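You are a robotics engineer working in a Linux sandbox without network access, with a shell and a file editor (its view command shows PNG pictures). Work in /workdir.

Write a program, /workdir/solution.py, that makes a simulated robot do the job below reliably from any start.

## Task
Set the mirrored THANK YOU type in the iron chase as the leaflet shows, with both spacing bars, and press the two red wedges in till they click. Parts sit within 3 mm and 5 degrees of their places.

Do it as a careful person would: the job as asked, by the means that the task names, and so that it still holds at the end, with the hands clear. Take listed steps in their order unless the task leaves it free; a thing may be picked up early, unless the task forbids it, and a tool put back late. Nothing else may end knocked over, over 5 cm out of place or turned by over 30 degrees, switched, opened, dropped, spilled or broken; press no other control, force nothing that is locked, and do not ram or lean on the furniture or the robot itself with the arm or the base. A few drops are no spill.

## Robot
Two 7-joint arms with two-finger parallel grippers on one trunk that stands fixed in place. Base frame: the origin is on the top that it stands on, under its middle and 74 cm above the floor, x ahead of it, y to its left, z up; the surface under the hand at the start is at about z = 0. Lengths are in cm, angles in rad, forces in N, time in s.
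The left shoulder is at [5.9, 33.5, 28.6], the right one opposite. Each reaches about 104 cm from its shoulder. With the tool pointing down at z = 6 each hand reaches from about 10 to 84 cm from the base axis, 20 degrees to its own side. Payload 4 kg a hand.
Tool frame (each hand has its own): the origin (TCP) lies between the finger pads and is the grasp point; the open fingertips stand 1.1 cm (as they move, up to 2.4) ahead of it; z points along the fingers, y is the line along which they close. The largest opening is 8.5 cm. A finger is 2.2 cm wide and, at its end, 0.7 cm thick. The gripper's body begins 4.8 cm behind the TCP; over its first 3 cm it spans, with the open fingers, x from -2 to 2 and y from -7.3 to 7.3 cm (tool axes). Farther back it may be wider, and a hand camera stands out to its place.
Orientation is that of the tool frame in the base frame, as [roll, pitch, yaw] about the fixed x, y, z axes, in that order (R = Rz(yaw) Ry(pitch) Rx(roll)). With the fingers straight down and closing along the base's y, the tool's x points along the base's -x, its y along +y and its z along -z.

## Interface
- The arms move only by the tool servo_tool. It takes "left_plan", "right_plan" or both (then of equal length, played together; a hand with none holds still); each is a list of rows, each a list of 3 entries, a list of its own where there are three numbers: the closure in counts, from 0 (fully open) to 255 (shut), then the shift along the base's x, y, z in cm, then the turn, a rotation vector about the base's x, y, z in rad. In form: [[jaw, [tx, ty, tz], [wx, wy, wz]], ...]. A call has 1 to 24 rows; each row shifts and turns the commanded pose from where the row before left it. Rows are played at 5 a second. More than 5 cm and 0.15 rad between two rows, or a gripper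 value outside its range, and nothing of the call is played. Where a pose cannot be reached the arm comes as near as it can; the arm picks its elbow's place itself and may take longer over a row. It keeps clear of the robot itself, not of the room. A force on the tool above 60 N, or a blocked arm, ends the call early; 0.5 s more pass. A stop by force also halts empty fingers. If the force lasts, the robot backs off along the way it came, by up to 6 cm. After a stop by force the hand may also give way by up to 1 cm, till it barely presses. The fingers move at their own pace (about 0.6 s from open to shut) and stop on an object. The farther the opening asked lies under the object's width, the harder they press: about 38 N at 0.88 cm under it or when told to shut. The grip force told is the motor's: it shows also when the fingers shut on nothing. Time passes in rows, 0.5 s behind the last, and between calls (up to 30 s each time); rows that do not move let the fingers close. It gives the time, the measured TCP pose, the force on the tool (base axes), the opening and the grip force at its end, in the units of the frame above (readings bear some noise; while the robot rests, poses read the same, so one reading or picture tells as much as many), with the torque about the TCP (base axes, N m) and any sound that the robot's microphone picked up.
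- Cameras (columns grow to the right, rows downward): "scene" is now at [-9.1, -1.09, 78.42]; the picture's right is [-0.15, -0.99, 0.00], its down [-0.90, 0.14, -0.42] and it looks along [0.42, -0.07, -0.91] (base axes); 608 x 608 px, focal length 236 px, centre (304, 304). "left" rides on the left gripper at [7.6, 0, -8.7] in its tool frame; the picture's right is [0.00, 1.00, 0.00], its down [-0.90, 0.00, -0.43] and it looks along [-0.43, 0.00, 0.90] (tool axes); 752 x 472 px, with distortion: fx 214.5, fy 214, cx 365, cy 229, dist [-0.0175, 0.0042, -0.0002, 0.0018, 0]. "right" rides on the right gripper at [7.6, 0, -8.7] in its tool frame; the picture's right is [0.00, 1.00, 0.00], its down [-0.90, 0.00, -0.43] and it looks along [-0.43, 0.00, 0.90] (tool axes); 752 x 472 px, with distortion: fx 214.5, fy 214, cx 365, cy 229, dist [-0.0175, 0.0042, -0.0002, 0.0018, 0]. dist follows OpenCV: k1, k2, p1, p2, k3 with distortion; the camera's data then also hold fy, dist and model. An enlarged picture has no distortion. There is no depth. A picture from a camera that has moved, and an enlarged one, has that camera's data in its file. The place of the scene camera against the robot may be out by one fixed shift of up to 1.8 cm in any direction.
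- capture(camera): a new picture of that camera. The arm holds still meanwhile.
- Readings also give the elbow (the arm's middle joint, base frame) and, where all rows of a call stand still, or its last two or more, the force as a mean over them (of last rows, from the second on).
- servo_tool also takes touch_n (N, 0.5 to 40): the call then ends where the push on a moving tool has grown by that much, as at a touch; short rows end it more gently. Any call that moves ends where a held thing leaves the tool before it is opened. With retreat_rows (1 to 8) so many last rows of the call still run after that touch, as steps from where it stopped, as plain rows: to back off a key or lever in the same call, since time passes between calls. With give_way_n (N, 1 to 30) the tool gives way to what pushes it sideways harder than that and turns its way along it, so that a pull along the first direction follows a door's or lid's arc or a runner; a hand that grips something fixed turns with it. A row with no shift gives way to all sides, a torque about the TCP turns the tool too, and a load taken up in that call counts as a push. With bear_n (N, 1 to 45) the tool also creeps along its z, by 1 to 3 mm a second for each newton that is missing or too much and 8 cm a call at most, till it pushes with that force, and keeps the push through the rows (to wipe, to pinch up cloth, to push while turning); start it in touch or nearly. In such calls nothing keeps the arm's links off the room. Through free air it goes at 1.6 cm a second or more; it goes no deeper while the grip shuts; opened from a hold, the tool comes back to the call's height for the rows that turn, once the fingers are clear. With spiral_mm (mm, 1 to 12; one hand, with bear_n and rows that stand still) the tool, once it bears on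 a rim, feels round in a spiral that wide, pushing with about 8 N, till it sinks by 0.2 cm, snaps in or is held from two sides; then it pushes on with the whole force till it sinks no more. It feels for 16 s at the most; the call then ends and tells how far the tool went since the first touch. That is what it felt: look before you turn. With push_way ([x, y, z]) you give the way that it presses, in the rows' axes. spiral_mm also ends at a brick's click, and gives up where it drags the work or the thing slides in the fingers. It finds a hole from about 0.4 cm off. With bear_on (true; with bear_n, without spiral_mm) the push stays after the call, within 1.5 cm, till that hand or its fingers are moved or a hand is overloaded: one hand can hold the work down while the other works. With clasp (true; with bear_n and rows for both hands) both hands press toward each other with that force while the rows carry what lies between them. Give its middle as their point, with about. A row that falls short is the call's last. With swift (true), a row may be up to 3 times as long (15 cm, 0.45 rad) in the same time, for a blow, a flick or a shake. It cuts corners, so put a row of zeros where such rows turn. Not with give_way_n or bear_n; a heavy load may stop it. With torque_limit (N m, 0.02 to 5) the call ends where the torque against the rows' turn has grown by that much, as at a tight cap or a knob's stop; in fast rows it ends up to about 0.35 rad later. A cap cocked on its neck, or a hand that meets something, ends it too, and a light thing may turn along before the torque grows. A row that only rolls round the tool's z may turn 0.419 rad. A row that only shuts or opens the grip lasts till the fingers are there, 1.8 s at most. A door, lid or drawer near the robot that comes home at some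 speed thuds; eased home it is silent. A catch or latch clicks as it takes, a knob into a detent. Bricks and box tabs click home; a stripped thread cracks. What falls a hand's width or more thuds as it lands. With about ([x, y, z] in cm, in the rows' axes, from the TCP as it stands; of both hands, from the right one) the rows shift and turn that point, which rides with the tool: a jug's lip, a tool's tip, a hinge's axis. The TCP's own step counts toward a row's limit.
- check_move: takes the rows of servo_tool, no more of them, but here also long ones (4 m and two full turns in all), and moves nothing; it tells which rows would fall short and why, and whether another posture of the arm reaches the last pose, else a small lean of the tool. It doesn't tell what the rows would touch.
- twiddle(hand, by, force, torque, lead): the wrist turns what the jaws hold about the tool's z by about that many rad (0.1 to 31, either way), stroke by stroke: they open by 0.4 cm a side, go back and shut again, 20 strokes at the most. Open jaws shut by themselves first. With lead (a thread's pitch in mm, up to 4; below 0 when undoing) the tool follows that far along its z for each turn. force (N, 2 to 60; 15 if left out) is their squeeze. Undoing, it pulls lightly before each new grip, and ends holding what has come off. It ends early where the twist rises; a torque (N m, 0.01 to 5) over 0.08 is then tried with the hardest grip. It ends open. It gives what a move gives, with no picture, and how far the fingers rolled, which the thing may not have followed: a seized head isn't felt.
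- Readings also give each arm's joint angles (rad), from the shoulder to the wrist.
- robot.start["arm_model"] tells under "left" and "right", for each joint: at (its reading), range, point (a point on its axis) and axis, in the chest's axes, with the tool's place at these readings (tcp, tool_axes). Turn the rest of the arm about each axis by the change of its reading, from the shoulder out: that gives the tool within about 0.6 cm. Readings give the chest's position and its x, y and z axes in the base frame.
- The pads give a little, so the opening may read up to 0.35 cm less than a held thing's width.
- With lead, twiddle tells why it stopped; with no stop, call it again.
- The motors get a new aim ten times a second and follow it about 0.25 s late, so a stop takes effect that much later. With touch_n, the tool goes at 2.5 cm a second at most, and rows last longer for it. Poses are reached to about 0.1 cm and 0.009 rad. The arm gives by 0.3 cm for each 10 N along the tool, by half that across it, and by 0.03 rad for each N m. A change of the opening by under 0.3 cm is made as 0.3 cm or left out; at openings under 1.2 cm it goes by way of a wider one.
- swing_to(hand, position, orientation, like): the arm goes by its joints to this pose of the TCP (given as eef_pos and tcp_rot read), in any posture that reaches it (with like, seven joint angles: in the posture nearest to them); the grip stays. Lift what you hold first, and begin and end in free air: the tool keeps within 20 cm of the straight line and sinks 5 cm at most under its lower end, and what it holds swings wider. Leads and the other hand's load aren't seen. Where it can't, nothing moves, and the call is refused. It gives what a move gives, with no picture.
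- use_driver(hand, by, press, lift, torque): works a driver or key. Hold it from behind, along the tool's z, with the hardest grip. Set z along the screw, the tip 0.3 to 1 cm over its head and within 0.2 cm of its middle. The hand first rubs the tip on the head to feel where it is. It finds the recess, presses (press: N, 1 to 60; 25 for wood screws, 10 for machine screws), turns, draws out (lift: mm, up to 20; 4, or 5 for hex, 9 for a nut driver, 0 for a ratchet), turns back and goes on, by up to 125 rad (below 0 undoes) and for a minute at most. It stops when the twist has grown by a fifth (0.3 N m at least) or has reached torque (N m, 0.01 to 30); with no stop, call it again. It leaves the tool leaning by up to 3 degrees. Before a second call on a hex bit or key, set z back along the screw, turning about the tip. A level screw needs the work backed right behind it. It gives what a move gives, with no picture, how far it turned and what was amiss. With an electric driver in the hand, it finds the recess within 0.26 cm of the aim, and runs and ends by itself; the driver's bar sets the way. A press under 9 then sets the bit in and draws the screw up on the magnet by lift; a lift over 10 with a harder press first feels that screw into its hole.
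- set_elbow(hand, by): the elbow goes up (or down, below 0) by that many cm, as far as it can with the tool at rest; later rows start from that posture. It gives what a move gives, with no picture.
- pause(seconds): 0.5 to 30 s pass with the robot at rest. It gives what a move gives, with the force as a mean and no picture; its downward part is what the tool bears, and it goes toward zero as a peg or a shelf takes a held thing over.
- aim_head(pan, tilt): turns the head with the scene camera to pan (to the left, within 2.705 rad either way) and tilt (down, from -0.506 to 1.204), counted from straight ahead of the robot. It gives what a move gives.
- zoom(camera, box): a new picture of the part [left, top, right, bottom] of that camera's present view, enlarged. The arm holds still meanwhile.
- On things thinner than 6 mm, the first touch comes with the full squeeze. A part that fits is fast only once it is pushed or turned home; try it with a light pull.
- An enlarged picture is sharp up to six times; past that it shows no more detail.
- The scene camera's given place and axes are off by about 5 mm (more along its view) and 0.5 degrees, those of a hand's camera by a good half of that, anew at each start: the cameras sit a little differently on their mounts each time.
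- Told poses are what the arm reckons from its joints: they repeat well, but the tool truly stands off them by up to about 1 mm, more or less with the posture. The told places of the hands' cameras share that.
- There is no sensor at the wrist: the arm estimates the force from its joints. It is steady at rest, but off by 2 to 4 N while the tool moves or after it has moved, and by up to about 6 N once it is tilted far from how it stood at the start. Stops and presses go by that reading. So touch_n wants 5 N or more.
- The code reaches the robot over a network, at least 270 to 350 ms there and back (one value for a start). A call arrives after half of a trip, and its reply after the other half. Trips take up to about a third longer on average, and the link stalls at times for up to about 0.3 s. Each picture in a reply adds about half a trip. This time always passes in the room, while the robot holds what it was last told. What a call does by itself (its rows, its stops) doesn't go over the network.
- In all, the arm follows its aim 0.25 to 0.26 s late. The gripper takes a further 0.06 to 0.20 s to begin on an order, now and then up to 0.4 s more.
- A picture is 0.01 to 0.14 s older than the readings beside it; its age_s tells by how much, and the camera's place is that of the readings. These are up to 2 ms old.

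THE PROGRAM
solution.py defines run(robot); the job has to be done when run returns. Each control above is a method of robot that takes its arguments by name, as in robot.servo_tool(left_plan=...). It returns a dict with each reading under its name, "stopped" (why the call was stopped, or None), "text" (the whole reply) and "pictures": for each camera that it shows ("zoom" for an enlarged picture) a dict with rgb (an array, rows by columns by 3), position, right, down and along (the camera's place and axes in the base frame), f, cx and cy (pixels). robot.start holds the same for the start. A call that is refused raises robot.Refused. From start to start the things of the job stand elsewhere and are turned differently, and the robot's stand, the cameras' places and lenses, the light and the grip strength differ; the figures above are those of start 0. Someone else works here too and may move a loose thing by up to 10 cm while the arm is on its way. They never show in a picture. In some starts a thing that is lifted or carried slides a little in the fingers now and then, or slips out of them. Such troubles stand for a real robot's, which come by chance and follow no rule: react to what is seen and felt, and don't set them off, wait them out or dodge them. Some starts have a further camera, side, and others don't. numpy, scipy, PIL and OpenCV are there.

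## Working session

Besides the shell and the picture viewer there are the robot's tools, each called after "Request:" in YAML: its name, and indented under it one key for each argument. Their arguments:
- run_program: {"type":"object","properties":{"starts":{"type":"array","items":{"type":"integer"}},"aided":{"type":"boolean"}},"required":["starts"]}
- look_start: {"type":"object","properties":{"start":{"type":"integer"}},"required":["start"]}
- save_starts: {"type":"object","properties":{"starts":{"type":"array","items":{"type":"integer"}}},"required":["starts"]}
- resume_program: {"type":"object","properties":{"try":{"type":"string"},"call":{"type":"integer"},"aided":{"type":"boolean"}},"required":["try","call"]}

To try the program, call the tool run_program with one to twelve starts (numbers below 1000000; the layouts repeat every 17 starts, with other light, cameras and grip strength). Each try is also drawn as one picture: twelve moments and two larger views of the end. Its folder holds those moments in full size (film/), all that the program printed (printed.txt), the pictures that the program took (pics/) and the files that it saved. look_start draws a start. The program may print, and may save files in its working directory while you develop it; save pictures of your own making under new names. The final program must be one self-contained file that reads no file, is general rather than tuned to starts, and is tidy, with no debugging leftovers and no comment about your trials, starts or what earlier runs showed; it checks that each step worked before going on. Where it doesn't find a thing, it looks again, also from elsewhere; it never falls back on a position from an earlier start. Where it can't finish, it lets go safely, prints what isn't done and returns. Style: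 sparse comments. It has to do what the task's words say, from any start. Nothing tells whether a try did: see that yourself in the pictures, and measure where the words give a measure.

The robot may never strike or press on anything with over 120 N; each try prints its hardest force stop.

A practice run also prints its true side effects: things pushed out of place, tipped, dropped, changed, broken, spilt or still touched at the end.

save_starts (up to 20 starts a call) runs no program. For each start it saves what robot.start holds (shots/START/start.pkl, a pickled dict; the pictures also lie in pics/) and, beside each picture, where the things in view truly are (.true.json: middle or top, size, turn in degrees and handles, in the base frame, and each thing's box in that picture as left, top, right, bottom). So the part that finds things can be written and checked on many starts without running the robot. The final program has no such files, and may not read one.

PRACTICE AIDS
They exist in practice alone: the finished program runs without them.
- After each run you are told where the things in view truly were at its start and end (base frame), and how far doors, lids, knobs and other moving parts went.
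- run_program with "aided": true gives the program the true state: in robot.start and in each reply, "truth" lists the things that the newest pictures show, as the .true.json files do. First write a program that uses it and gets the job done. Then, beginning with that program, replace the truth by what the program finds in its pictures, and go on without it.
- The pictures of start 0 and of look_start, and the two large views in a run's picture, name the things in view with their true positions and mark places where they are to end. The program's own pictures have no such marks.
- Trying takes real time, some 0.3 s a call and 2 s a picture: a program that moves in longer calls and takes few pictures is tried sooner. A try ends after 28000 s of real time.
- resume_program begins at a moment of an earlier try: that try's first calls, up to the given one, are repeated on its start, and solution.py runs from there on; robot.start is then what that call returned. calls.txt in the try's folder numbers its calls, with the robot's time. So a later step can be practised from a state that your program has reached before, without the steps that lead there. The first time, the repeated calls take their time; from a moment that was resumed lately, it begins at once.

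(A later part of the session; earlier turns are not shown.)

```bash
cd /workdir && wc -l src/*.py dev/dbg.py && cat src/a_base.py src/e_arm.py
```

```text
   77 src/a_base.py
  141 src/b_shapes.py
  228 src/c_vision.py
  141 src/d_table.py
  304 src/e_arm.py
  261 src/f_bench.py
  432 src/g_job.py
   64 dev/dbg.py
 1648 total
"""Set the mirrored THANK YOU type in the iron chase and lock it with the two wedges.

Lengths are in cm and angles in rad. Poses are 4 x 4 matrices.
"""
import contextlib
import copy
import itertools
import math
import re

import cv2
import numpy as np
from numpy.lib.stride_tricks import sliding_window_view
from scipy.ndimage import gaussian_filter1d
from scipy.optimize import least_squares
from scipy.spatial.transform import Rotation

UP = np.array([0.0, 0.0, 1.0])


# ---------------------------------------------------------------- geometry

def turn(vector):
    return cv2.Rodrigues(np.array(vector, float))[0]


def rotvec(matrix):
    return Rotation.from_matrix(matrix).as_rotvec()


def pose(place=(0, 0, 0), axes=None, yaw=0.0):
    result = np.eye(4)
    result[:3, :3] = turn(UP * yaw) if axes is None else axes
    result[:3, 3] = place
    return result


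def offset(six):
    return pose(six[:3], turn(six[3:6]))


def shifted(frame, by):
    return pose(frame[:3, 3] + by, frame[:3, :3])


def inverse(frame):
    return pose(-frame[:3, :3].T @ frame[:3, 3], frame[:3, :3].T)


def carry(frame, points):
    return np.asarray(points, float) @ frame[:3, :3].T + frame[:3, 3]


def heading(frame):
    return math.atan2(frame[1, 0], frame[0, 0])


def wrap(angle):
    return (angle + math.pi) % math.tau - math.pi


def gap(first, second):
    return float(np.linalg.norm(first[:2, 3] - second[:2, 3]))


def rectangle(width, depth):
    return np.array([[-1, -1], [1, -1], [1, 1], [-1, 1]]) * [width / 2, depth / 2]


def box(xs, ys, zs):
    return np.array(list(itertools.product(xs, ys, zs)), float)


def lifted(points, z):
    points = np.asarray(points, float)
    return np.concatenate([points, np.full(points.shape[:-1] + (1,), z)], -1)



# ---------------------------------------------------------------- the arms

POINT_DOWN = np.diag([1.0, -1.0, -1.0])
OPEN = 8.52
NEAREST, FARTHEST = 25.6, 71.8
LEAST_LEAN, LEFT_SWIVEL = 0.22, -0.42


class Trouble(Exception):
    """A step did not work out."""


def tool_pose(place, yaw, tilt=0.0):
    return pose(place, turn(UP * yaw) @ POINT_DOWN @ turn([0, tilt, 0]))


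def raised(frame, by):
    return shifted(frame, UP * by)


def tip_reach(opening):
    """How far the fingertips stand ahead of the TCP; they swing on an arc."""
    return math.sqrt(5.7 ** 2 - (opening / 2 - 0.55) ** 2) - 3.26


def fingertips(opening):
    half = opening / 2
    return box((-1.1, 1.1), (-half - 0.75, -half, half, half + 0.75), (tip_reach(opening),))


def hand_points(opening):
    """Points on the hull of the fingers, the camera and the wrist, in the tool frame."""
    half = opening / 2
    wrist = [(4.8 * math.cos(a), 4.8 * math.sin(a), z) for a in np.arange(6) * math.tau / 6 for z in (-11, -21, -31)]
    return np.r_[fingertips(opening), box((-1.1, 1.1), (-half - 1.8, half + 1.8), (tip_reach(opening) - 2.5,)),
                 box((-2, 2), np.array([-1, 1]) * max(half + 3.2, 6.0), (-5.0,)),
                 box((6.5, 9.5), (-3, 0, 3), (-7.5,)), wrist]


def finger_solids(opening):
    """Convex pieces of the gripper that hide things from its camera, in the tool frame."""
    half, tip = opening / 2, tip_reach(opening)
    solids = [box((-3.8, 3.8), (-3.8, 3.8), (-6.0, -9.0))]
    for side in (-1, 1):
        solids.append(box((-1.2, 1.2), (side * (half - 0.04), side * (half + 0.9)), (tip + 0.1, tip - 3.8)))
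        solids.append(box((-0.9, 0.9), (side * half, side * (half + 1.6)), (tip - 1.5, tip - 3.8)))
        solids.append(np.r_[box((-2, 2), (side * half, side * (half + 3.2)), (tip - 3.6,)),
                            box((-2, 2), (0, side * 7.3), (-7.5,))])
    return solids


def between(first, second, share):
    spin = rotvec(second[:3, :3] @ first[:3, :3].T)
    return pose(first[:3, 3] + share * (second[:3, 3] - first[:3, 3]), turn(share * spin) @ first[:3, :3])


class Link:
    def __init__(self, robot):
        self.robot, self.reading, self.clicks = robot, dict(robot.start), 0

    def ask(self, control, **arguments):
        try:
            return getattr(self.robot, control)(**arguments)
        except self.robot.Refused as refusal:
            raise Trouble(str(refusal)) from None

    def call(self, control, **arguments):
        self.reading.update(self.ask(control, **arguments))
        self.clicks += bool(re.search(r"heard:.*(snap|click)", self.reading["text"]))
        return self.reading["stopped"]

    def zoom(self, camera, region):
        return self.ask("zoom", camera=camera, box=list(region))["pictures"]["zoom"]

    def overview(self):
        return Picture(self.ask("capture", camera="scene")["pictures"]["scene"])


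class Arm:
    def __init__(self, link, side):
        self.link, self.side = link, side
        model = link.robot.start["arm_model"][side]
        points = np.array(model["point"] + [model["tcp"]]) + link.reading["chest position"]
        self.shoulder = np.array([*points[0, :2], points[1, 2]])
        self.upper, self.fore, self.hand = (np.linalg.norm(points[i + 2] - points[i]) for i in (1, 3, 5))
        self.mirror = -np.sign(model["axis"][0][2])
        self.lens = Picture(link.robot.start["pictures"][side])
        self.camera = inverse(self.pose) @ self.lens.told
        self.mount, self.calibrated = np.zeros(6), False
        self.aim, self.opening = self.pose, OPEN
        self.load = None

    @property
    def pose(self):
        reading = self.link.reading
        return pose(reading[self.side + "_eef_pos"],
                    Rotation.from_euler("xyz", reading[self.side + "_tcp_rot"]).as_matrix())

    @property
    def width(self):
        return self.link.reading[self.side + "_grip_width"]

    @property
    def angles(self):
        return np.array(self.link.reading[self.side + "_joint angles"])

    def wrist(self, tool):
        return tool[:3, 3] - self.hand * tool[:3, 2] - self.shoulder

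    def bearing(self, point):
        return math.atan2(point[1] - self.shoulder[1], point[0] - self.shoulder[0])

    def polar(self, radius, bearing, z):
        return np.array([self.shoulder[0] + radius * math.cos(bearing), self.shoulder[1] + radius * math.sin(bearing), z])

    def posture(self, tool):
        """The joint angles for a pose with the elbow straight up."""
        wrist = self.wrist(tool)
        azimuth = math.atan2(wrist[1], wrist[0])
        bend = math.acos((wrist @ wrist - self.upper ** 2 - self.fore ** 2) / (2 * self.upper * self.fore))
        lean = (math.atan2(math.hypot(*wrist[:2]), wrist[2])
                - math.atan2(self.fore * math.sin(bend), self.upper + self.fore * math.cos(bend)))
        rest = (turn(UP * azimuth) @ turn([0, lean + bend, 0])).T @ tool[:3, :3]
        roll, spin = math.atan2(rest[1, 2], rest[0, 2]), math.atan2(-rest[2, 1], rest[2, 0])
        return [-self.mirror * azimuth, lean, 0, bend, -self.mirror * roll, math.acos(np.clip(rest[2, 2], -1, 1)),
                self.mirror * spin]

    def can_reach(self, tool):
        if not NEAREST <= np.linalg.norm(self.wrist(tool)) <= FARTHEST:
            return False
        azimuth, lean, _, _, roll, pitch, spin = self.posture(tool)
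        return abs(azimuth) < 2.0 and lean > 0.12 and abs(roll) < 1.3 and pitch < 1.9 and abs(spin) < 2.7

    def room(self, wrist):
        """Below 1 where the wrist crowds the shoulder or the upper arm stands so upright that it may flip."""
        folded = (NEAREST + 0.5) ** 2 - wrist[2] ** 2
        upright = self.fore ** 2 - (self.upper * math.cos(LEAST_LEAN) - wrist[2]) ** 2
        return math.hypot(*wrist[:2]) / max(math.sqrt(max(folded, 0)),
                                            self.upper * math.sin(LEAST_LEAN) + math.sqrt(max(upright, 0)))

    def eased(self, tool):
        """The pose moved toward or away from the shoulder's axis till the arm has neither to crowd nor to strain."""
        wrist = self.wrist(tool)
        most = math.sqrt(max((FARTHEST - 0.5) ** 2 - wrist[2] ** 2, 1)) / math.hypot(*wrist[:2])
        return shifted(tool, wrist * [1, 1, 0] * (min(max(1.0, 1 / self.room(wrist)), most) - 1))

    def elbow(self):
        """How far the elbow stands left of and above the line from shoulder to wrist, and how level that line is."""
        wrist = self.wrist(self.pose)
        axis = wrist / np.linalg.norm(wrist)
        level = math.hypot(*axis[:2])
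        side = np.cross(UP, axis) / level
        elbow = np.array(self.link.reading[self.side + "_elbow"]) - self.shoulder
        return elbow @ side, elbow @ np.cross(axis, side), level

    def mind_elbow(self):
        """Keep the left elbow leaning away from the wall beside it, and the right one up."""
        across, over, level = self.elbow()
        by = 0.0
        if self.side == "left" and across < 0:
            if abs(math.atan2(across, over) - LEFT_SWIVEL) > 0.14:
                by = level * (math.hypot(across, over) * math.cos(LEFT_SWIVEL) - over)
        elif abs(across) > 8:
            by = 30.0
        if abs(by) >= 0.5:
            with contextlib.suppress(Trouble):
                self.link.call("set_elbow", hand=self.side, by=round(by, 1))
            log("   elbow", round(across, 1), "by", round(by, 1), self.link.reading[self.side + "_elbow"], self.angles, level=2)  #DBG

    def tuck_elbow(self):
        """Turn the hand till the elbow has come over to the right."""
        for _ in range(3):
            if self.elbow()[0] > -2:
                self.sweep(np.array(self.route([self.aim @ pose(yaw=-0.8)])))

    def unflip(self):
        """Get out of the posture in which the shoulder is bent backward."""
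        if self.angles[1] < 0:
            with contextlib.suppress(Trouble):
                self.link.call("swing_to", hand=self.side, position=self.aim[:3, 3].tolist(), like=self.posture(self.aim),
                               orientation=Rotation.from_matrix(self.aim[:3, :3]).as_euler("xyz").tolist())
            self.aim = self.pose
            log("  unflip", self.angles)  #DBG

    def coordinates(self, tool):
        wrist = self.wrist(tool)
        azimuth = math.atan2(wrist[1], wrist[0])
        axis = np.cross(-UP, tool[:3, 2])
        tilt = axis * math.acos(np.clip(-tool[2, 2], -1, 1)) / (np.linalg.norm(axis) + 1e-12)
        spin = wrap(heading(turn(-tilt) @ tool[:3, :3]) - azimuth)
        here = np.allclose(tool[:3, :3], self.aim[:3, :3]) and gap(tool, self.aim) < 1
        if here and abs(spin) > 2.2 and spin * self.mirror * self.angles[6] > 0:
            spin -= math.copysign(math.tau, spin)
        return np.array([*wrist[:2], tool[2, 3], *tilt[:2], spin])

    def path(self, start, goal, step):
        """Poses along a straight way that bends round the shoulder and keeps the last joint off its stops."""
        first, last = self.coordinates(start), self.coordinates(goal)
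        rooms = [min(1.0, self.room(self.wrist(t))) for t in (start, goal)]

        def at(share):
            x, y, z, *tilt, spin = first + share * (last - first)
            axes = turn([*tilt, 0]) @ turn(UP * (math.atan2(y, x) + spin)) @ POINT_DOWN
            rise = z - self.hand * axes[2, 2] - self.shoulder[2]
            swell = max(1.0, np.interp(share, (0, 1), rooms) / self.room((x, y, rise)))
            return pose(self.shoulder + [x * swell, y * swell, rise] + self.hand * axes[:, 2], axes)

        shares = np.linspace(0, 1, 17)
        fine = np.array([at(s) for s in shares])
        shifts = np.linalg.norm(np.diff(fine[:, :3, 3], axis=0), axis=1)
        turns = np.linalg.norm(np.diff(fine[:, :3, :3], axis=0), axis=(1, 2)) / math.sqrt(2)
        cost = np.r_[0, np.cumsum(np.maximum(shifts / step, turns / 0.125) + 1e-9)]
        count = math.ceil(cost[-1])
        weights = np.r_[0.4, np.ones(count), 0.4] if count > 1 else np.ones(1)
        return [at(s) for s in np.interp(np.cumsum(weights) / weights.sum() * cost[-1], cost, shares)]

    def route(self, goals, step=4.0):
        poses = [self.aim]
        for goal in goals:
            poses += self.path(poses[-1], goal, step)
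        return poses[1:]

    def rows(self, poses):
        """Rounded steps through the poses, and the poses that they add up to."""
        jaw = int(round(np.interp(self.opening, (0, 2.92, 3.52, 5.24, OPEN), (255, 167, 150, 100, 0))))
        rows, track = [], [self.aim]
        for goal in poses:
            last = track[-1]
            shift = np.round(goal[:3, 3] - last[:3, 3], 2)
            spin = np.round(rotvec(goal[:3, :3] @ last[:3, :3].T), 3)
            rows.append([jaw, shift.tolist(), spin.tolist()])
            track.append(pose(last[:3, 3] + shift, turn(spin) @ last[:3, :3]))
        return rows, track

    def play(self, poses, **options):
        """Run through the poses. Gives why the arm stopped early, or None."""
        for part in np.array_split(np.array(poses), math.ceil(len(poses) / 24)):
            rows, track = self.rows(part)
            stopped = self.link.call("servo_tool", **{self.side + "_plan": rows}, **options)
            self.aim = track[-1]
            if stopped:
                log("   stop:", stopped[:110], self.link.reading[self.side + "_force"])  #DBG
                line = [between(a, b, s) for a, b in zip(track, track[1:]) for s in np.linspace(0, 1, 21)]
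                now = self.pose
                self.aim = min(line, key=lambda p: np.linalg.norm((p - now) * [10, 10, 10, 1]))
                if np.linalg.norm(self.aim[:3, 3] - now[:3, 3]) > 0.4:
                    self.aim = now
                return stopped
        return None

    def move(self, *goals, step=4.0):
        self.follow(self.route(goals, step))

    def follow(self, poses):
        """Move through free air."""
        stopped = self.play(poses)
        miss = np.linalg.norm(self.pose[:3, 3] - self.aim[:3, 3])
        log("   miss", 10 * (self.pose[:3, 3] - self.aim[:3, 3]), self.angles, level=2 if miss < 0.15 else 1)  #DBG
        if stopped or miss > 0.6:
            self.aim = self.pose
            raise Trouble(stopped or "the arm fell short")
        self.aim = between(self.aim, self.pose, 0.25)

    def sweep(self, poses):
        """Follow a long way in stages, as the elbow drifts while the hand turns."""
        turned = np.cumsum(np.linalg.norm(np.diff(poses[:, :3, :3], axis=0), axis=(1, 2))) / math.sqrt(2)
        for stage in np.split(poses, np.flatnonzero(np.diff(turned // 0.8)) + 1):
            self.follow(stage)
            self.mind_elbow()

    def feel(self, *goals, step=0.5, force=7.0):
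        """Move till something is touched. Gives whether it was."""
        return bool(self.play(self.route(goals, step), touch_n=force))

    def grip(self, opening):
        self.opening = min(max(opening, 0), OPEN)
        self.play([self.aim])

    def clear_of_robot(self, poses):
        picks = np.unique(np.linspace(len(poses) - 1, 0, 24).round().astype(int))
        try:
            reply = self.link.ask("check_move", **{self.side + "_plan": self.rows([poses[i] for i in picks])[0]})
        except Trouble:
            return False
        if "fall short" in reply["text"]: log("   check:", reply["text"][:200])  #DBG
        return "fall short" not in reply["text"]

    def look_at(self, points=None):
        """An undistorted picture, enlarged as far as it still holds the given points."""
        size = self.lens.size
        low, high = np.zeros(2), size
        if points is not None:
            pixels = np.clip(self.lens.project(points, self.pose @ self.camera @ offset(self.mount)), 0, size)
            low, high = pixels.min(0), pixels.max(0)
        half = size / 2 * np.clip(np.max((high - low) / size), 1 / 6, 1)
        middle = np.clip((low + high) / 2, half, size - half)
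        region = [int(round(v)) for v in (*(middle - half), *(middle + half))]
        picture = Picture(self.link.zoom(self.side, region))
        picture.told = self.pose @ self.camera
        picture.camera = picture.told @ offset(self.mount)
        picture.hide([carry(self.pose, s) for s in finger_solids(self.width)])
        return picture
```

```bash
cd /workdir && cat src/g_job.py
```

```text
# ---------------------------------------------------------------- the job

LOOK_RISE = 4.5
TILTS = (0.0, 0.15, -0.15, 0.3, -0.3, 0.45, -0.45)
BAR_GAP = 1.25
IN_CHASE = np.array([1, 1, 0.01, 0.002, 0.002, 0.2])


class Hold:
    """A way for an arm to hold a part; grip is the tool's pose in the part's frame."""

    def __init__(self, arm, shape, quarter, tilt, depth):
        self.arm, self.shape, self.tilt, self.key = arm, shape, tilt, (arm.side, quarter % 2, tilt)
        self.width = shape.size[1 - quarter % 2]
        lean = 1.1 * math.sin(tilt)
        tips = pose(yaw=quarter * math.pi / 2) @ tool_pose((lean, 0, shape.height - depth + abs(lean)), 0, tilt)
        self.grip = tips @ pose((0, 0, -tip_reach(self.width)))
        order = [1, 0, 2, 4, 3, 5] if quarter % 2 else slice(None)
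        self.firm = np.array([0.5, 0.02, 0.002, 0.001, 0.001, 0.003])[order]
        self.slid = np.array([0.5, 0.02, 0.3, 0.001, 0.2, 0.003])[order]
        self.part = None

    @property
    def opening(self):
        return self.width + (1.3 if self.arm.calibrated else 1.8)

    @property
    def tips(self):
        """How high the fingertips are over the part's foot."""
        return carry(self.grip, fingertips(self.width))[:, 2].min()


def alike(shape, frame):
    return [frame @ pose(yaw=k * math.pi) for k in range(shape.symmetry)]


class Job(Bench):

    # ---- choosing how

    def hindrance(self, hold, frame, heights):
        """How awkward it is to have a part at a pose in this hold."""
        arm, tool = hold.arm, frame @ hold.grip
        if not (arm.can_reach(tool) and arm.can_reach(raised(tool, LOOK_RISE))):
            return math.inf
        twist = max(0.0, abs(arm.coordinates(tool)[5]) - 1.6)
        strain = max(0.0, np.linalg.norm(arm.wrist(tool)) - 68)
        return intrusion(heights, carry(tool, hand_points(hold.opening))) + 1.5 * twist + 0.5 * strain

    def setting_holds(self, slot):
        """The holds in which a part can go into its slot, with their costs."""
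        shape, ground = slot.shape, self.table.heights([])
        depth = max(0.6, FLOOR + shape.height - slot.tips)
        found = []
        for arm, quarter, tilt in itertools.product(self.arms, range(0, 4, 1 if shape is WEDGE else 2), TILTS):
            hold = Hold(arm, shape, quarter, tilt, depth)
            cost = self.hindrance(hold, self.chase @ slot.pose, ground) + 5 * abs(tilt) + 40 * abs(tilt) ** 3
            cost += 1.5 * (not arm.calibrated) + 0.5 * (arm is self.right) + 3 * slot.failed.count(hold.key)
            if cost < math.inf:
                found.append((cost, hold))
        return found

    def best_pick(self, holds, part, frame, heights):
        options = [(cost + self.hindrance(hold, place, heights) + 8 * part.failed.count(hold.key), hold, place)
                   for cost, hold in holds for place in alike(part.shape, frame)]
        return min(options, key=lambda option: option[0], default=(math.inf, None, None))

    def free_spots(self, part, near):
        """Places where a part can be put down, nearest first."""
        room = shrunk(self.heights(part) < 0.1, part.shape.radius + 2.5) & shrunk(self.table.free, part.shape.radius + 4)
        places = CELLS[::4, ::4][room[::4, ::4]]
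        found = []
        for place in places[np.argsort(np.linalg.norm(places - near * [1, 1, 0], axis=1))]:
            if len(found) < 16 and 15 < place[0] < 44 and all(np.linalg.norm(place - other) > 5 for other in found):
                found.append(place)
        return found

    def best_relay(self, holds, part, heights):
        """The best way to move a part to where it can be taken for setting: (cost, hold, from, to)."""
        shape = part.shape
        carriers = []
        for arm, quarter, tilt in itertools.product(self.arms, range(0, 4, 2 if shape is BAR else 1), TILTS + (0.6, -0.6, 0.75, -0.75)):
            hold = Hold(arm, shape, quarter, tilt, min(1.5, shape.height - 0.35))
            cost = self.hindrance(hold, part.pose, heights) + 4 * abs(tilt) + 8 * part.failed.count(hold.key)
            if cost < math.inf:
                carriers.append((cost, hold))
        carriers = sorted(carriers, key=lambda c: c[0])[:6]
        holds = sorted(holds, key=lambda c: c[0])[:8]
        best = (math.inf, None, None, None)
        for place, yaw in itertools.product(self.free_spots(part, (part.pose + self.chase)[:3, 3] / 2), np.arange(8)):
            frame = pose(place, yaw=yaw * math.pi / 4)
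            cost, hold = min(((c + self.hindrance(h, frame, heights), h) for c, h in carriers),
                             key=lambda c: c[0], default=(math.inf, None))
            cost += 0.03 * (gap(frame, part.pose) + gap(frame, self.chase))
            if cost < best[0]:
                cost += self.best_pick(holds, Part(shape, frame, 1), frame, heights)[0]
                if cost < best[0]:
                    best = (cost, hold, part.pose, frame)
        return best

    def choose(self, slot):
        """Which part to take and how: (part, hold, its pose, where to put it down on the way or None)."""
        holds = self.setting_holds(slot)
        options = []
        for part in (p for p in self.loose if p.shape is slot.shape):
            heights, doubt = self.heights(part), 30 * max(0.0, SURE + 0.05 - part.quality)
            cost, hold, frame = self.best_pick(holds, part, part.pose, heights)
            options.append((cost + doubt, part, hold, frame, None))
            if cost > min((c for c, _ in holds), default=math.inf) + 4 and part.pose[2, 3] < 0.1:
                cost, hold, frame, stop = self.best_relay(holds, part, heights)
                options.append((cost + doubt + 3, part, hold, frame, stop))
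        cost, *choice = min(options, key=lambda option: option[0])
        if cost == math.inf:
            raise Trouble(f"the {slot.shape.name} is out of reach")
        log("PLAN", slot.shape.name, choice[1].key, "cost", round(cost, 1), ps(choice[2]), "via " + ps(choice[3]) if choice[3] is not None else "")  #DBG
        return choice

    # ---- taking a part

    def pick(self, part, hold, frame):
        arm, shape = hold.arm, part.shape
        self.travel(arm, raised(frame @ hold.grip, LOOK_RISE), hold.opening)
        picture = arm.look_at(carry(frame, shape.hull(1.5)))
        sighting = identify(picture, frame[:3, 3], slack=self.slack(arm))
        if sighting is None or sighting.support < FOUND:
            log("  gone", sighting and (sighting.shape.name, sighting.support))  #DBG
            self.loose.remove(part)
            raise Trouble(f"the {shape.name} is not where it was")
        seen = min(alike(sighting.shape, laid_flat(sighting.pose, frame[2, 3])),
                   key=lambda f: abs(wrap(heading(f) - heading(frame))))
        part.shape, part.pose, part.quality = sighting.shape, seen, sighting.support
        log("  close", part.shape.name, ps(seen), round(sighting.support, 2), level=2)  #DBG
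        if part.shape is not shape or gap(seen, frame) > 1.5 or abs(wrap(heading(seen) - heading(frame))) > 0.2:
            part.failed = []
            raise Trouble(f"the {shape.name} has moved")
        grasp = seen @ hold.grip
        arm.move(raised(grasp, 2.3))
        if arm.feel(grasp) and arm.pose[2, 3] > grasp[2, 3] + 0.15:
            raise Trouble(f"a finger met something at the {shape.name}")
        arm.grip(hold.width - 1.0)
        log("  width", arm.width, hold.width, "dz", round(arm.pose[2, 3] - grasp[2, 3], 2), level=2)  #DBG
        if not -0.4 < arm.width - hold.width < 0.25:
            raise Trouble(f"the grip missed the {shape.name}")
        self.loose.remove(part)
        arm.load, hold.part = hold, part
        hold.grip = raised(hold.grip, arm.pose[2, 3] - grasp[2, 3])

    def sight_load(self, arm, others=()):
        """Measure how the part sits between the fingers. Gives its pose."""
        load = arm.load
        if arm.width < load.width - 0.5:
            raise Trouble(f"the {load.shape.name} has slipped out")
        guess = arm.pose @ inverse(load.grip)
        picture, shape = arm.look_at(carry(guess, load.shape.hull(0.8))), load.shape.among(guess, others)
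        firm, slid = (locate(picture, shape, guess, 0.8, 0.0, slack) for slack in (load.firm, load.slid))
        lead = inverse(guess) @ slid.pose
        lead0 = inverse(guess) @ firm.pose  #DBG
        log("  in hand", lead0[:3, 3], round(firm.support, 2), "free", lead[:3, 3], rotvec(lead[:3, :3]), round(slid.support, 2), level=2 if firm.support > .8 and np.abs(lead[:3, 3]).max() < .15 else 1)  #DBG
        moved = abs(lead[2, 3]) > 0.3 or np.linalg.norm(rotvec(lead[:3, :3])) * load.shape.radius > 0.12
        sighting = slid if slid.support > firm.support + (-0.05 if moved else 0.15) else firm
        if sighting.support < 0.5:
            raise Trouble(f"the {load.shape.name} is not as it was in the fingers")
        load.grip = inverse(sighting.pose) @ arm.pose
        return sighting.pose

    def let_go(self, arm, by):
        arm.grip(arm.load.width + by)
        arm.load = None
        arm.move(raised(arm.aim, LOOK_RISE), step=1.5)

    def put_down(self, arm, frame):
        load = arm.load
        self.travel(arm, raised(frame, CARRY_Z) @ load.grip)
        if arm.calibrated:
            with contextlib.suppress(Trouble):
                self.sight_load(arm)
        arm.feel(raised(frame, 0.03) @ load.grip)
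        if (arm.pose @ inverse(load.grip))[2, 3] > 0.9:
            self.table.mark_taken(footprint(carry(frame, load.shape.hull(1.0))))
            raise Trouble("something stands in the way")
        self.let_go(arm, 1.3)
        load.part.pose, load.part.failed = frame, []
        self.loose.append(load.part)

    def put_aside(self, arm):
        load, heights = arm.load, self.heights()
        here = arm.pose @ inverse(load.grip)
        frames = [pose(place, yaw=heading(here) + k * math.pi / 4)
                  for place in self.free_spots(load.part, here[:3, 3]) for k in range(8)]
        if not frames:
            raise Trouble("there is no room to put a part down")
        self.put_down(arm, min(frames, key=lambda f: self.hindrance(load, f, heights) + 0.1 * gap(f, here)))

    # ---- setting a part

    def tool_at(self, load, slot, x, y, z, pitch=0.0):
        """The tool's pose with the part that far off its slot and its foot at a height."""
        return self.chase @ shifted(slot.pose, (x, y, z - FLOOR)) @ pose(axes=turn([0, pitch, 0])) @ load.grip

    def way_in(self, load, slot, level, attempt):
        """Legs of part poses (x, y, z, pitch): down beside the slot, then against the wall and the neighbours."""
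        press = 0.22 + 0.08 * attempt
        if slot.shape in (BAR, WEDGE):
            y, pitch = (-BAR_GAP, 0.07) if slot.shape is BAR else (-0.07, 0.18)
            tools = {side: self.tool_at(load, slot, 0, y, RIM, pitch * side) for side in (-1, 1)}
            sides = [s for s in sorted(tools, key=lambda s: tools[s][2, 2]) if load.arm.can_reach(tools[s])] or [1]
            side = sides[attempt % len(sides)]
            return ([(-0.35 * side, y, RIM + 0.8, pitch * side), (-0.35 * side, y, RIM, pitch * side)],
                    [(press * side, y, RIM, pitch * side)],
                    [(press * side, y, RIM - 0.3), (0.15 * side, y, level), (0, y, level)])
        aside = 1.0 + 0.4 * attempt
        if slot.last:
            return ([(aside, -0.4, RIM + 0.35)], [(-press, -0.4, RIM + 0.35)], [(-press, -0.4, level)],
                    [(-0.1, 0.18, level), (0, 0.05, level)])
        return [(aside, -0.4, level)], [(-press, -0.4, level), (-0.18, 0.18, level), (-0.05, 0.05, level)]

    def insert(self, arm, slot, attempt):
        """Bring the held part into the chase. Gives whether it is in."""
        load = arm.load
        first = self.way_in(load, slot, FLOOR, attempt)[0][0]
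        self.travel(arm, self.tool_at(load, slot, *first[:2], CARRY_Z))
        self.sight_load(arm)
        self.sight_chase(arm)
        level = max(FLOOR + 0.12, slot.tips - load.tips)
        hover = self.tool_at(load, slot, *first[:2], CARRY_Z - 0.5)
        if level > RIM - 0.35 or np.linalg.norm(rotvec(hover[:3, :3] @ arm.aim[:3, :3].T)) > 0.3:
            raise Trouble(f"the {slot.shape.name} has slid too far in the fingers")
        arm.move(hover)
        for count, leg in enumerate(self.way_in(load, slot, level, attempt)):
            touched = arm.feel(*(self.tool_at(load, slot, *place) for place in leg), step=0.4, force=12 if count else 7)
            height = (arm.pose @ inverse(load.grip))[2, 3]
            off = inverse(self.chase @ slot.pose) @ arm.pose @ inverse(load.grip)  #DBG
            log("  leg", np.array(leg[-1]), "at", off[:3, 3] + [0, 0, FLOOR], arm.link.reading[arm.side + "_force"], level=1 if touched else 2)  #DBG
            if touched and height > max(leg[-1][2] + 0.25, FLOOR + 0.55):
                log("TROUBLE caught")  #DBG
                arm.feel(self.tool_at(load, slot, 0.4 * first[0], first[1], height + 0.7), force=15)
                return False
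        feet = carry(self.sight_load(arm, [(CHASE, self.chase)] + self.contents()), slot.shape.corners[::2])
        log("  seat", ps(inverse(self.chase @ slot.pose) @ arm.pose @ inverse(load.grip)), feet[:, 2], level=2)  #DBG
        return feet[:, 2].max() < RIM - 0.15

    def shut_fingers(self, slot, x, y, z, tool):
        """A pose of the shut hand, turned like a given one, with its lowest edge at a place near the slot."""
        tips = carry(pose(axes=tool[:3, :3]), fingertips(0))
        lowest = np.average(tips, 0, np.exp((tips[:, 2].min() - tips[:, 2]) / 0.08))
        return pose(carry(self.chase, (slot.pose[0, 3] + x, slot.pose[1, 3] + y, z)) - [*lowest[:2], tips[:, 2].min()],
                    tool[:3, :3])

    def push_bar(self, arm, slot, tool):
        """Slide the bar home with the shut fingers, which may have to ride just over the rim."""
        behind, height = -(BAR.size[1] / 2 + 0.75), RIM - 0.5
        arm.opening = 0
        arm.move(self.shut_fingers(slot, 0, behind - BAR_GAP - 0.5, 3.6, tool))
        arm.grip(0)
        low = self.shut_fingers(slot, 0, behind - BAR_GAP - 0.5, height, tool)
        arm.feel(low, step=0.3)
        rise = arm.pose[2, 3] + 0.1 - low[2, 3]
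        log("  pusher at", height + rise, arm.link.reading[arm.side + "_force"], level=2)  #DBG
        if height + rise < FLOOR + BAR.height - 0.05:
            arm.move(raised(low, rise))
            arm.feel(self.shut_fingers(slot, 0, behind + 0.3, height + rise, tool), step=0.3, force=9)
            log("  pushed", carry(inverse(self.chase @ slot.pose), arm.pose[:3, 3]), arm.link.reading[arm.side + "_force"], level=2)  #DBG
            arm.move(raised(shifted(arm.aim, -0.6 * self.chase[:3, 1]), 0.5))
        arm.move(raised(arm.aim, 2.0), tool, step=1.5)

    def press_wedge(self, arm, slot, tool, force):
        top = FLOOR + WEDGE.height
        arm.opening = 0
        arm.move(self.shut_fingers(slot, 0, 0, top + 1.5, tool))
        arm.grip(0)
        arm.feel(self.shut_fingers(slot, 0, 0, top - 3.0, tool), step=0.2, force=force)
        log("  pressed", round(carry(arm.pose, fingertips(0))[:, 2].min() - top, 2), arm.link.reading[arm.side + "_force"])  #DBG
        arm.move(tool, step=1.5)

    def pusher(self, arm, slot):
        """The best pose for the empty hand over a slot, with little turning from where it is."""
        options = [(cost, raised(self.chase @ slot.pose @ hold.grip, LOOK_RISE))
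                   for cost, hold in self.setting_holds(slot) if hold.arm is arm]
        return min(options, key=lambda o: o[0] + 0.5 * np.linalg.norm(rotvec(o[1][:3, :3] @ arm.aim[:3, :3].T)),
                   default=(0, arm.aim))[1]

    def sight_slot(self, arm, slot, picture=None):
        frame = self.chase @ slot.pose
        picture = picture or arm.look_at(carry(frame, slot.shape.hull(1.5)))
        shape = slot.shape.among(frame, [(CHASE, self.chase)] + self.contents(slot))
        sighting = locate(picture, shape, frame, 1.4, 0.2, IN_CHASE)
        log("  SET", slot.shape.name, ps(inverse(frame) @ sighting.pose), round(sighting.support, 2))  #DBG
        return sighting

    def sits_home(self, slot, sighting):
        off = inverse(self.chase @ slot.pose) @ sighting.pose
        return sighting.support >= 0.6 and np.abs(carry(off, slot.shape.corners) - slot.shape.corners).max() < 0.25

    def inspect(self, arm, slot):
        """See where the part of a slot stands, from the side as well if it does not seem to be home."""
        sightings = [self.sight_slot(arm, slot)]
        for _, view in self.vantages(arm, (self.chase @ slot.pose)[:3, 3], 10.0)[:3]:
            if self.sits_home(slot, sightings[-1]):
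                return sightings[-1]
            if sum(s.support >= SURE for s in sightings) < 2:
                self.travel(arm, view, OPEN)
                sightings.append(self.sight_slot(arm, slot))
        return max(sightings, key=lambda s: (self.sits_home(slot, s), s.support))

    def finish_part(self, arm, slot, clicks):
        """Push a released part home where it needs that, and check it."""
        for force in (32, 40, 40):
            if slot.shape in (BAR, WEDGE):
                tool = self.pusher(arm, slot)
                self.travel(arm, tool)
                if slot.shape is BAR:
                    self.push_bar(arm, slot, tool)
                else:
                    self.press_wedge(arm, slot, tool, force)
            arm.grip(max(arm.opening, 5.0))
            sighting = self.inspect(arm, slot)
            slot.done = self.sits_home(slot, sighting) and (slot.shape is not WEDGE or self.link.clicks > clicks)
            if slot.done or slot.shape not in (BAR, WEDGE) or sighting.support < 0.6:
                break
        if not slot.done:
            if sighting.support >= FOUND:
                self.loose.append(Part(slot.shape, sighting.pose, sighting.support))
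            raise Trouble(f"the {slot.shape.name} is not in its place")

    def fill(self, slot):
        if not any(p.shape is slot.shape for p in self.loose):
            self.search(slot.shape)
        part, hold, frame, stop = self.choose(slot)
        arm, clicks = hold.arm, self.link.clicks
        part.failed.append(hold.key)
        if stop is None and not arm.calibrated:
            self.calibrate(arm)
        self.pick(part, hold, frame)
        if stop is not None:
            return self.put_down(arm, stop)
        slot.failed.append(hold.key)
        if not any(self.insert(arm, slot, attempt) for attempt in range(3)):
            raise Trouble(f"the {slot.shape.name} does not go in")
        slot.failed.pop()
        self.let_go(arm, 0.6 if slot.shape is BAR else 0.9)
        self.finish_part(arm, slot, clicks)

    # ---- when a step fails

    def search(self, shape):
        self.survey(lambda count: any(p.shape is shape for p in self.loose))
        if not any(p.shape is shape for p in self.loose):
            raise Trouble(f"the {shape.name} was not found")

    @property
    def working(self):
        return self.right if self.parked is self.left else self.left

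    def recover(self):
        """Get the working hand empty and clear, and look at what lies under it."""
        arm = self.working
        if arm.load and arm.width < arm.load.width - 0.5:
            arm.load = None
        if arm.load:
            self.put_aside(arm)
        else:
            place = arm.aim[:3, 3] * [1, 1, 0]
            arm.grip(max(arm.opening, arm.width + 0.8))
            arm.move(raised(arm.aim, max(0.5, 9 - arm.aim[2, 3])), step=1.5)
            for _, view in self.vantages(arm, place, 16.0)[:1]:
                self.travel(arm, view, OPEN)
            self.look_round(arm, 0.3, place)
        if self.astray:
            self.find_chase_again(arm)

    def work_on(self, slot):
        reason = ""
        for _ in range(8):
            try:
                self.fill(slot)
            except Trouble as trouble:
                log("TROUBLE", trouble)  #DBG
                reason = str(trouble)
                for _ in range(3):
                    with contextlib.suppress(Trouble):
                        self.recover()
                        break
                    log("TROUBLE in recovery")  #DBG
            if slot.done:
                return
        raise Trouble(reason)

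    def check_all(self):
        """Look at the whole chase; a part that seems out of place gets a closer look."""
        arm = self.working
        for _, view in self.vantages(arm, self.chase[:3, 3], 10.0)[:1]:
            self.travel(arm, view, OPEN)
        picture = self.sight_chase(arm).picture
        for slot in [s for s in self.slots if not self.sits_home(s, self.sight_slot(arm, s, picture))]:
            slot.done = self.sits_home(slot, self.inspect(arm, slot))

    def do(self):
        self.first_look()
        save_map(self)  #DBG
        if self.chase is None:
            raise Trouble("the chase was not found")
        for slot in self.slots:
            self.work_on(slot)
        self.check_all()

    def withdraw(self):
        """Put down what is still held and take the hand away."""
        arm = self.working
        if arm.load:
            with contextlib.suppress(Trouble):
                self.put_aside(arm)
        if arm.load:
            with contextlib.suppress(Trouble):
                arm.feel(raised(arm.aim, -arm.aim[2, 3]))
                self.let_go(arm, 1.3)
        with contextlib.suppress(Trouble):
            self.park(arm)


def run(robot):
    job = Job(robot)
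    try:
        job.do()
    except Trouble as trouble:
        print(f"Stopped: {trouble}.")
    finally:
        job.withdraw()
    undone = [slot.shape.name for slot in job.slots if not slot.done]
    print(f"Not set: {', '.join(undone)}." if undone else "The type is set and both wedges have clicked.")
    log("END", undone)  #DBG
```

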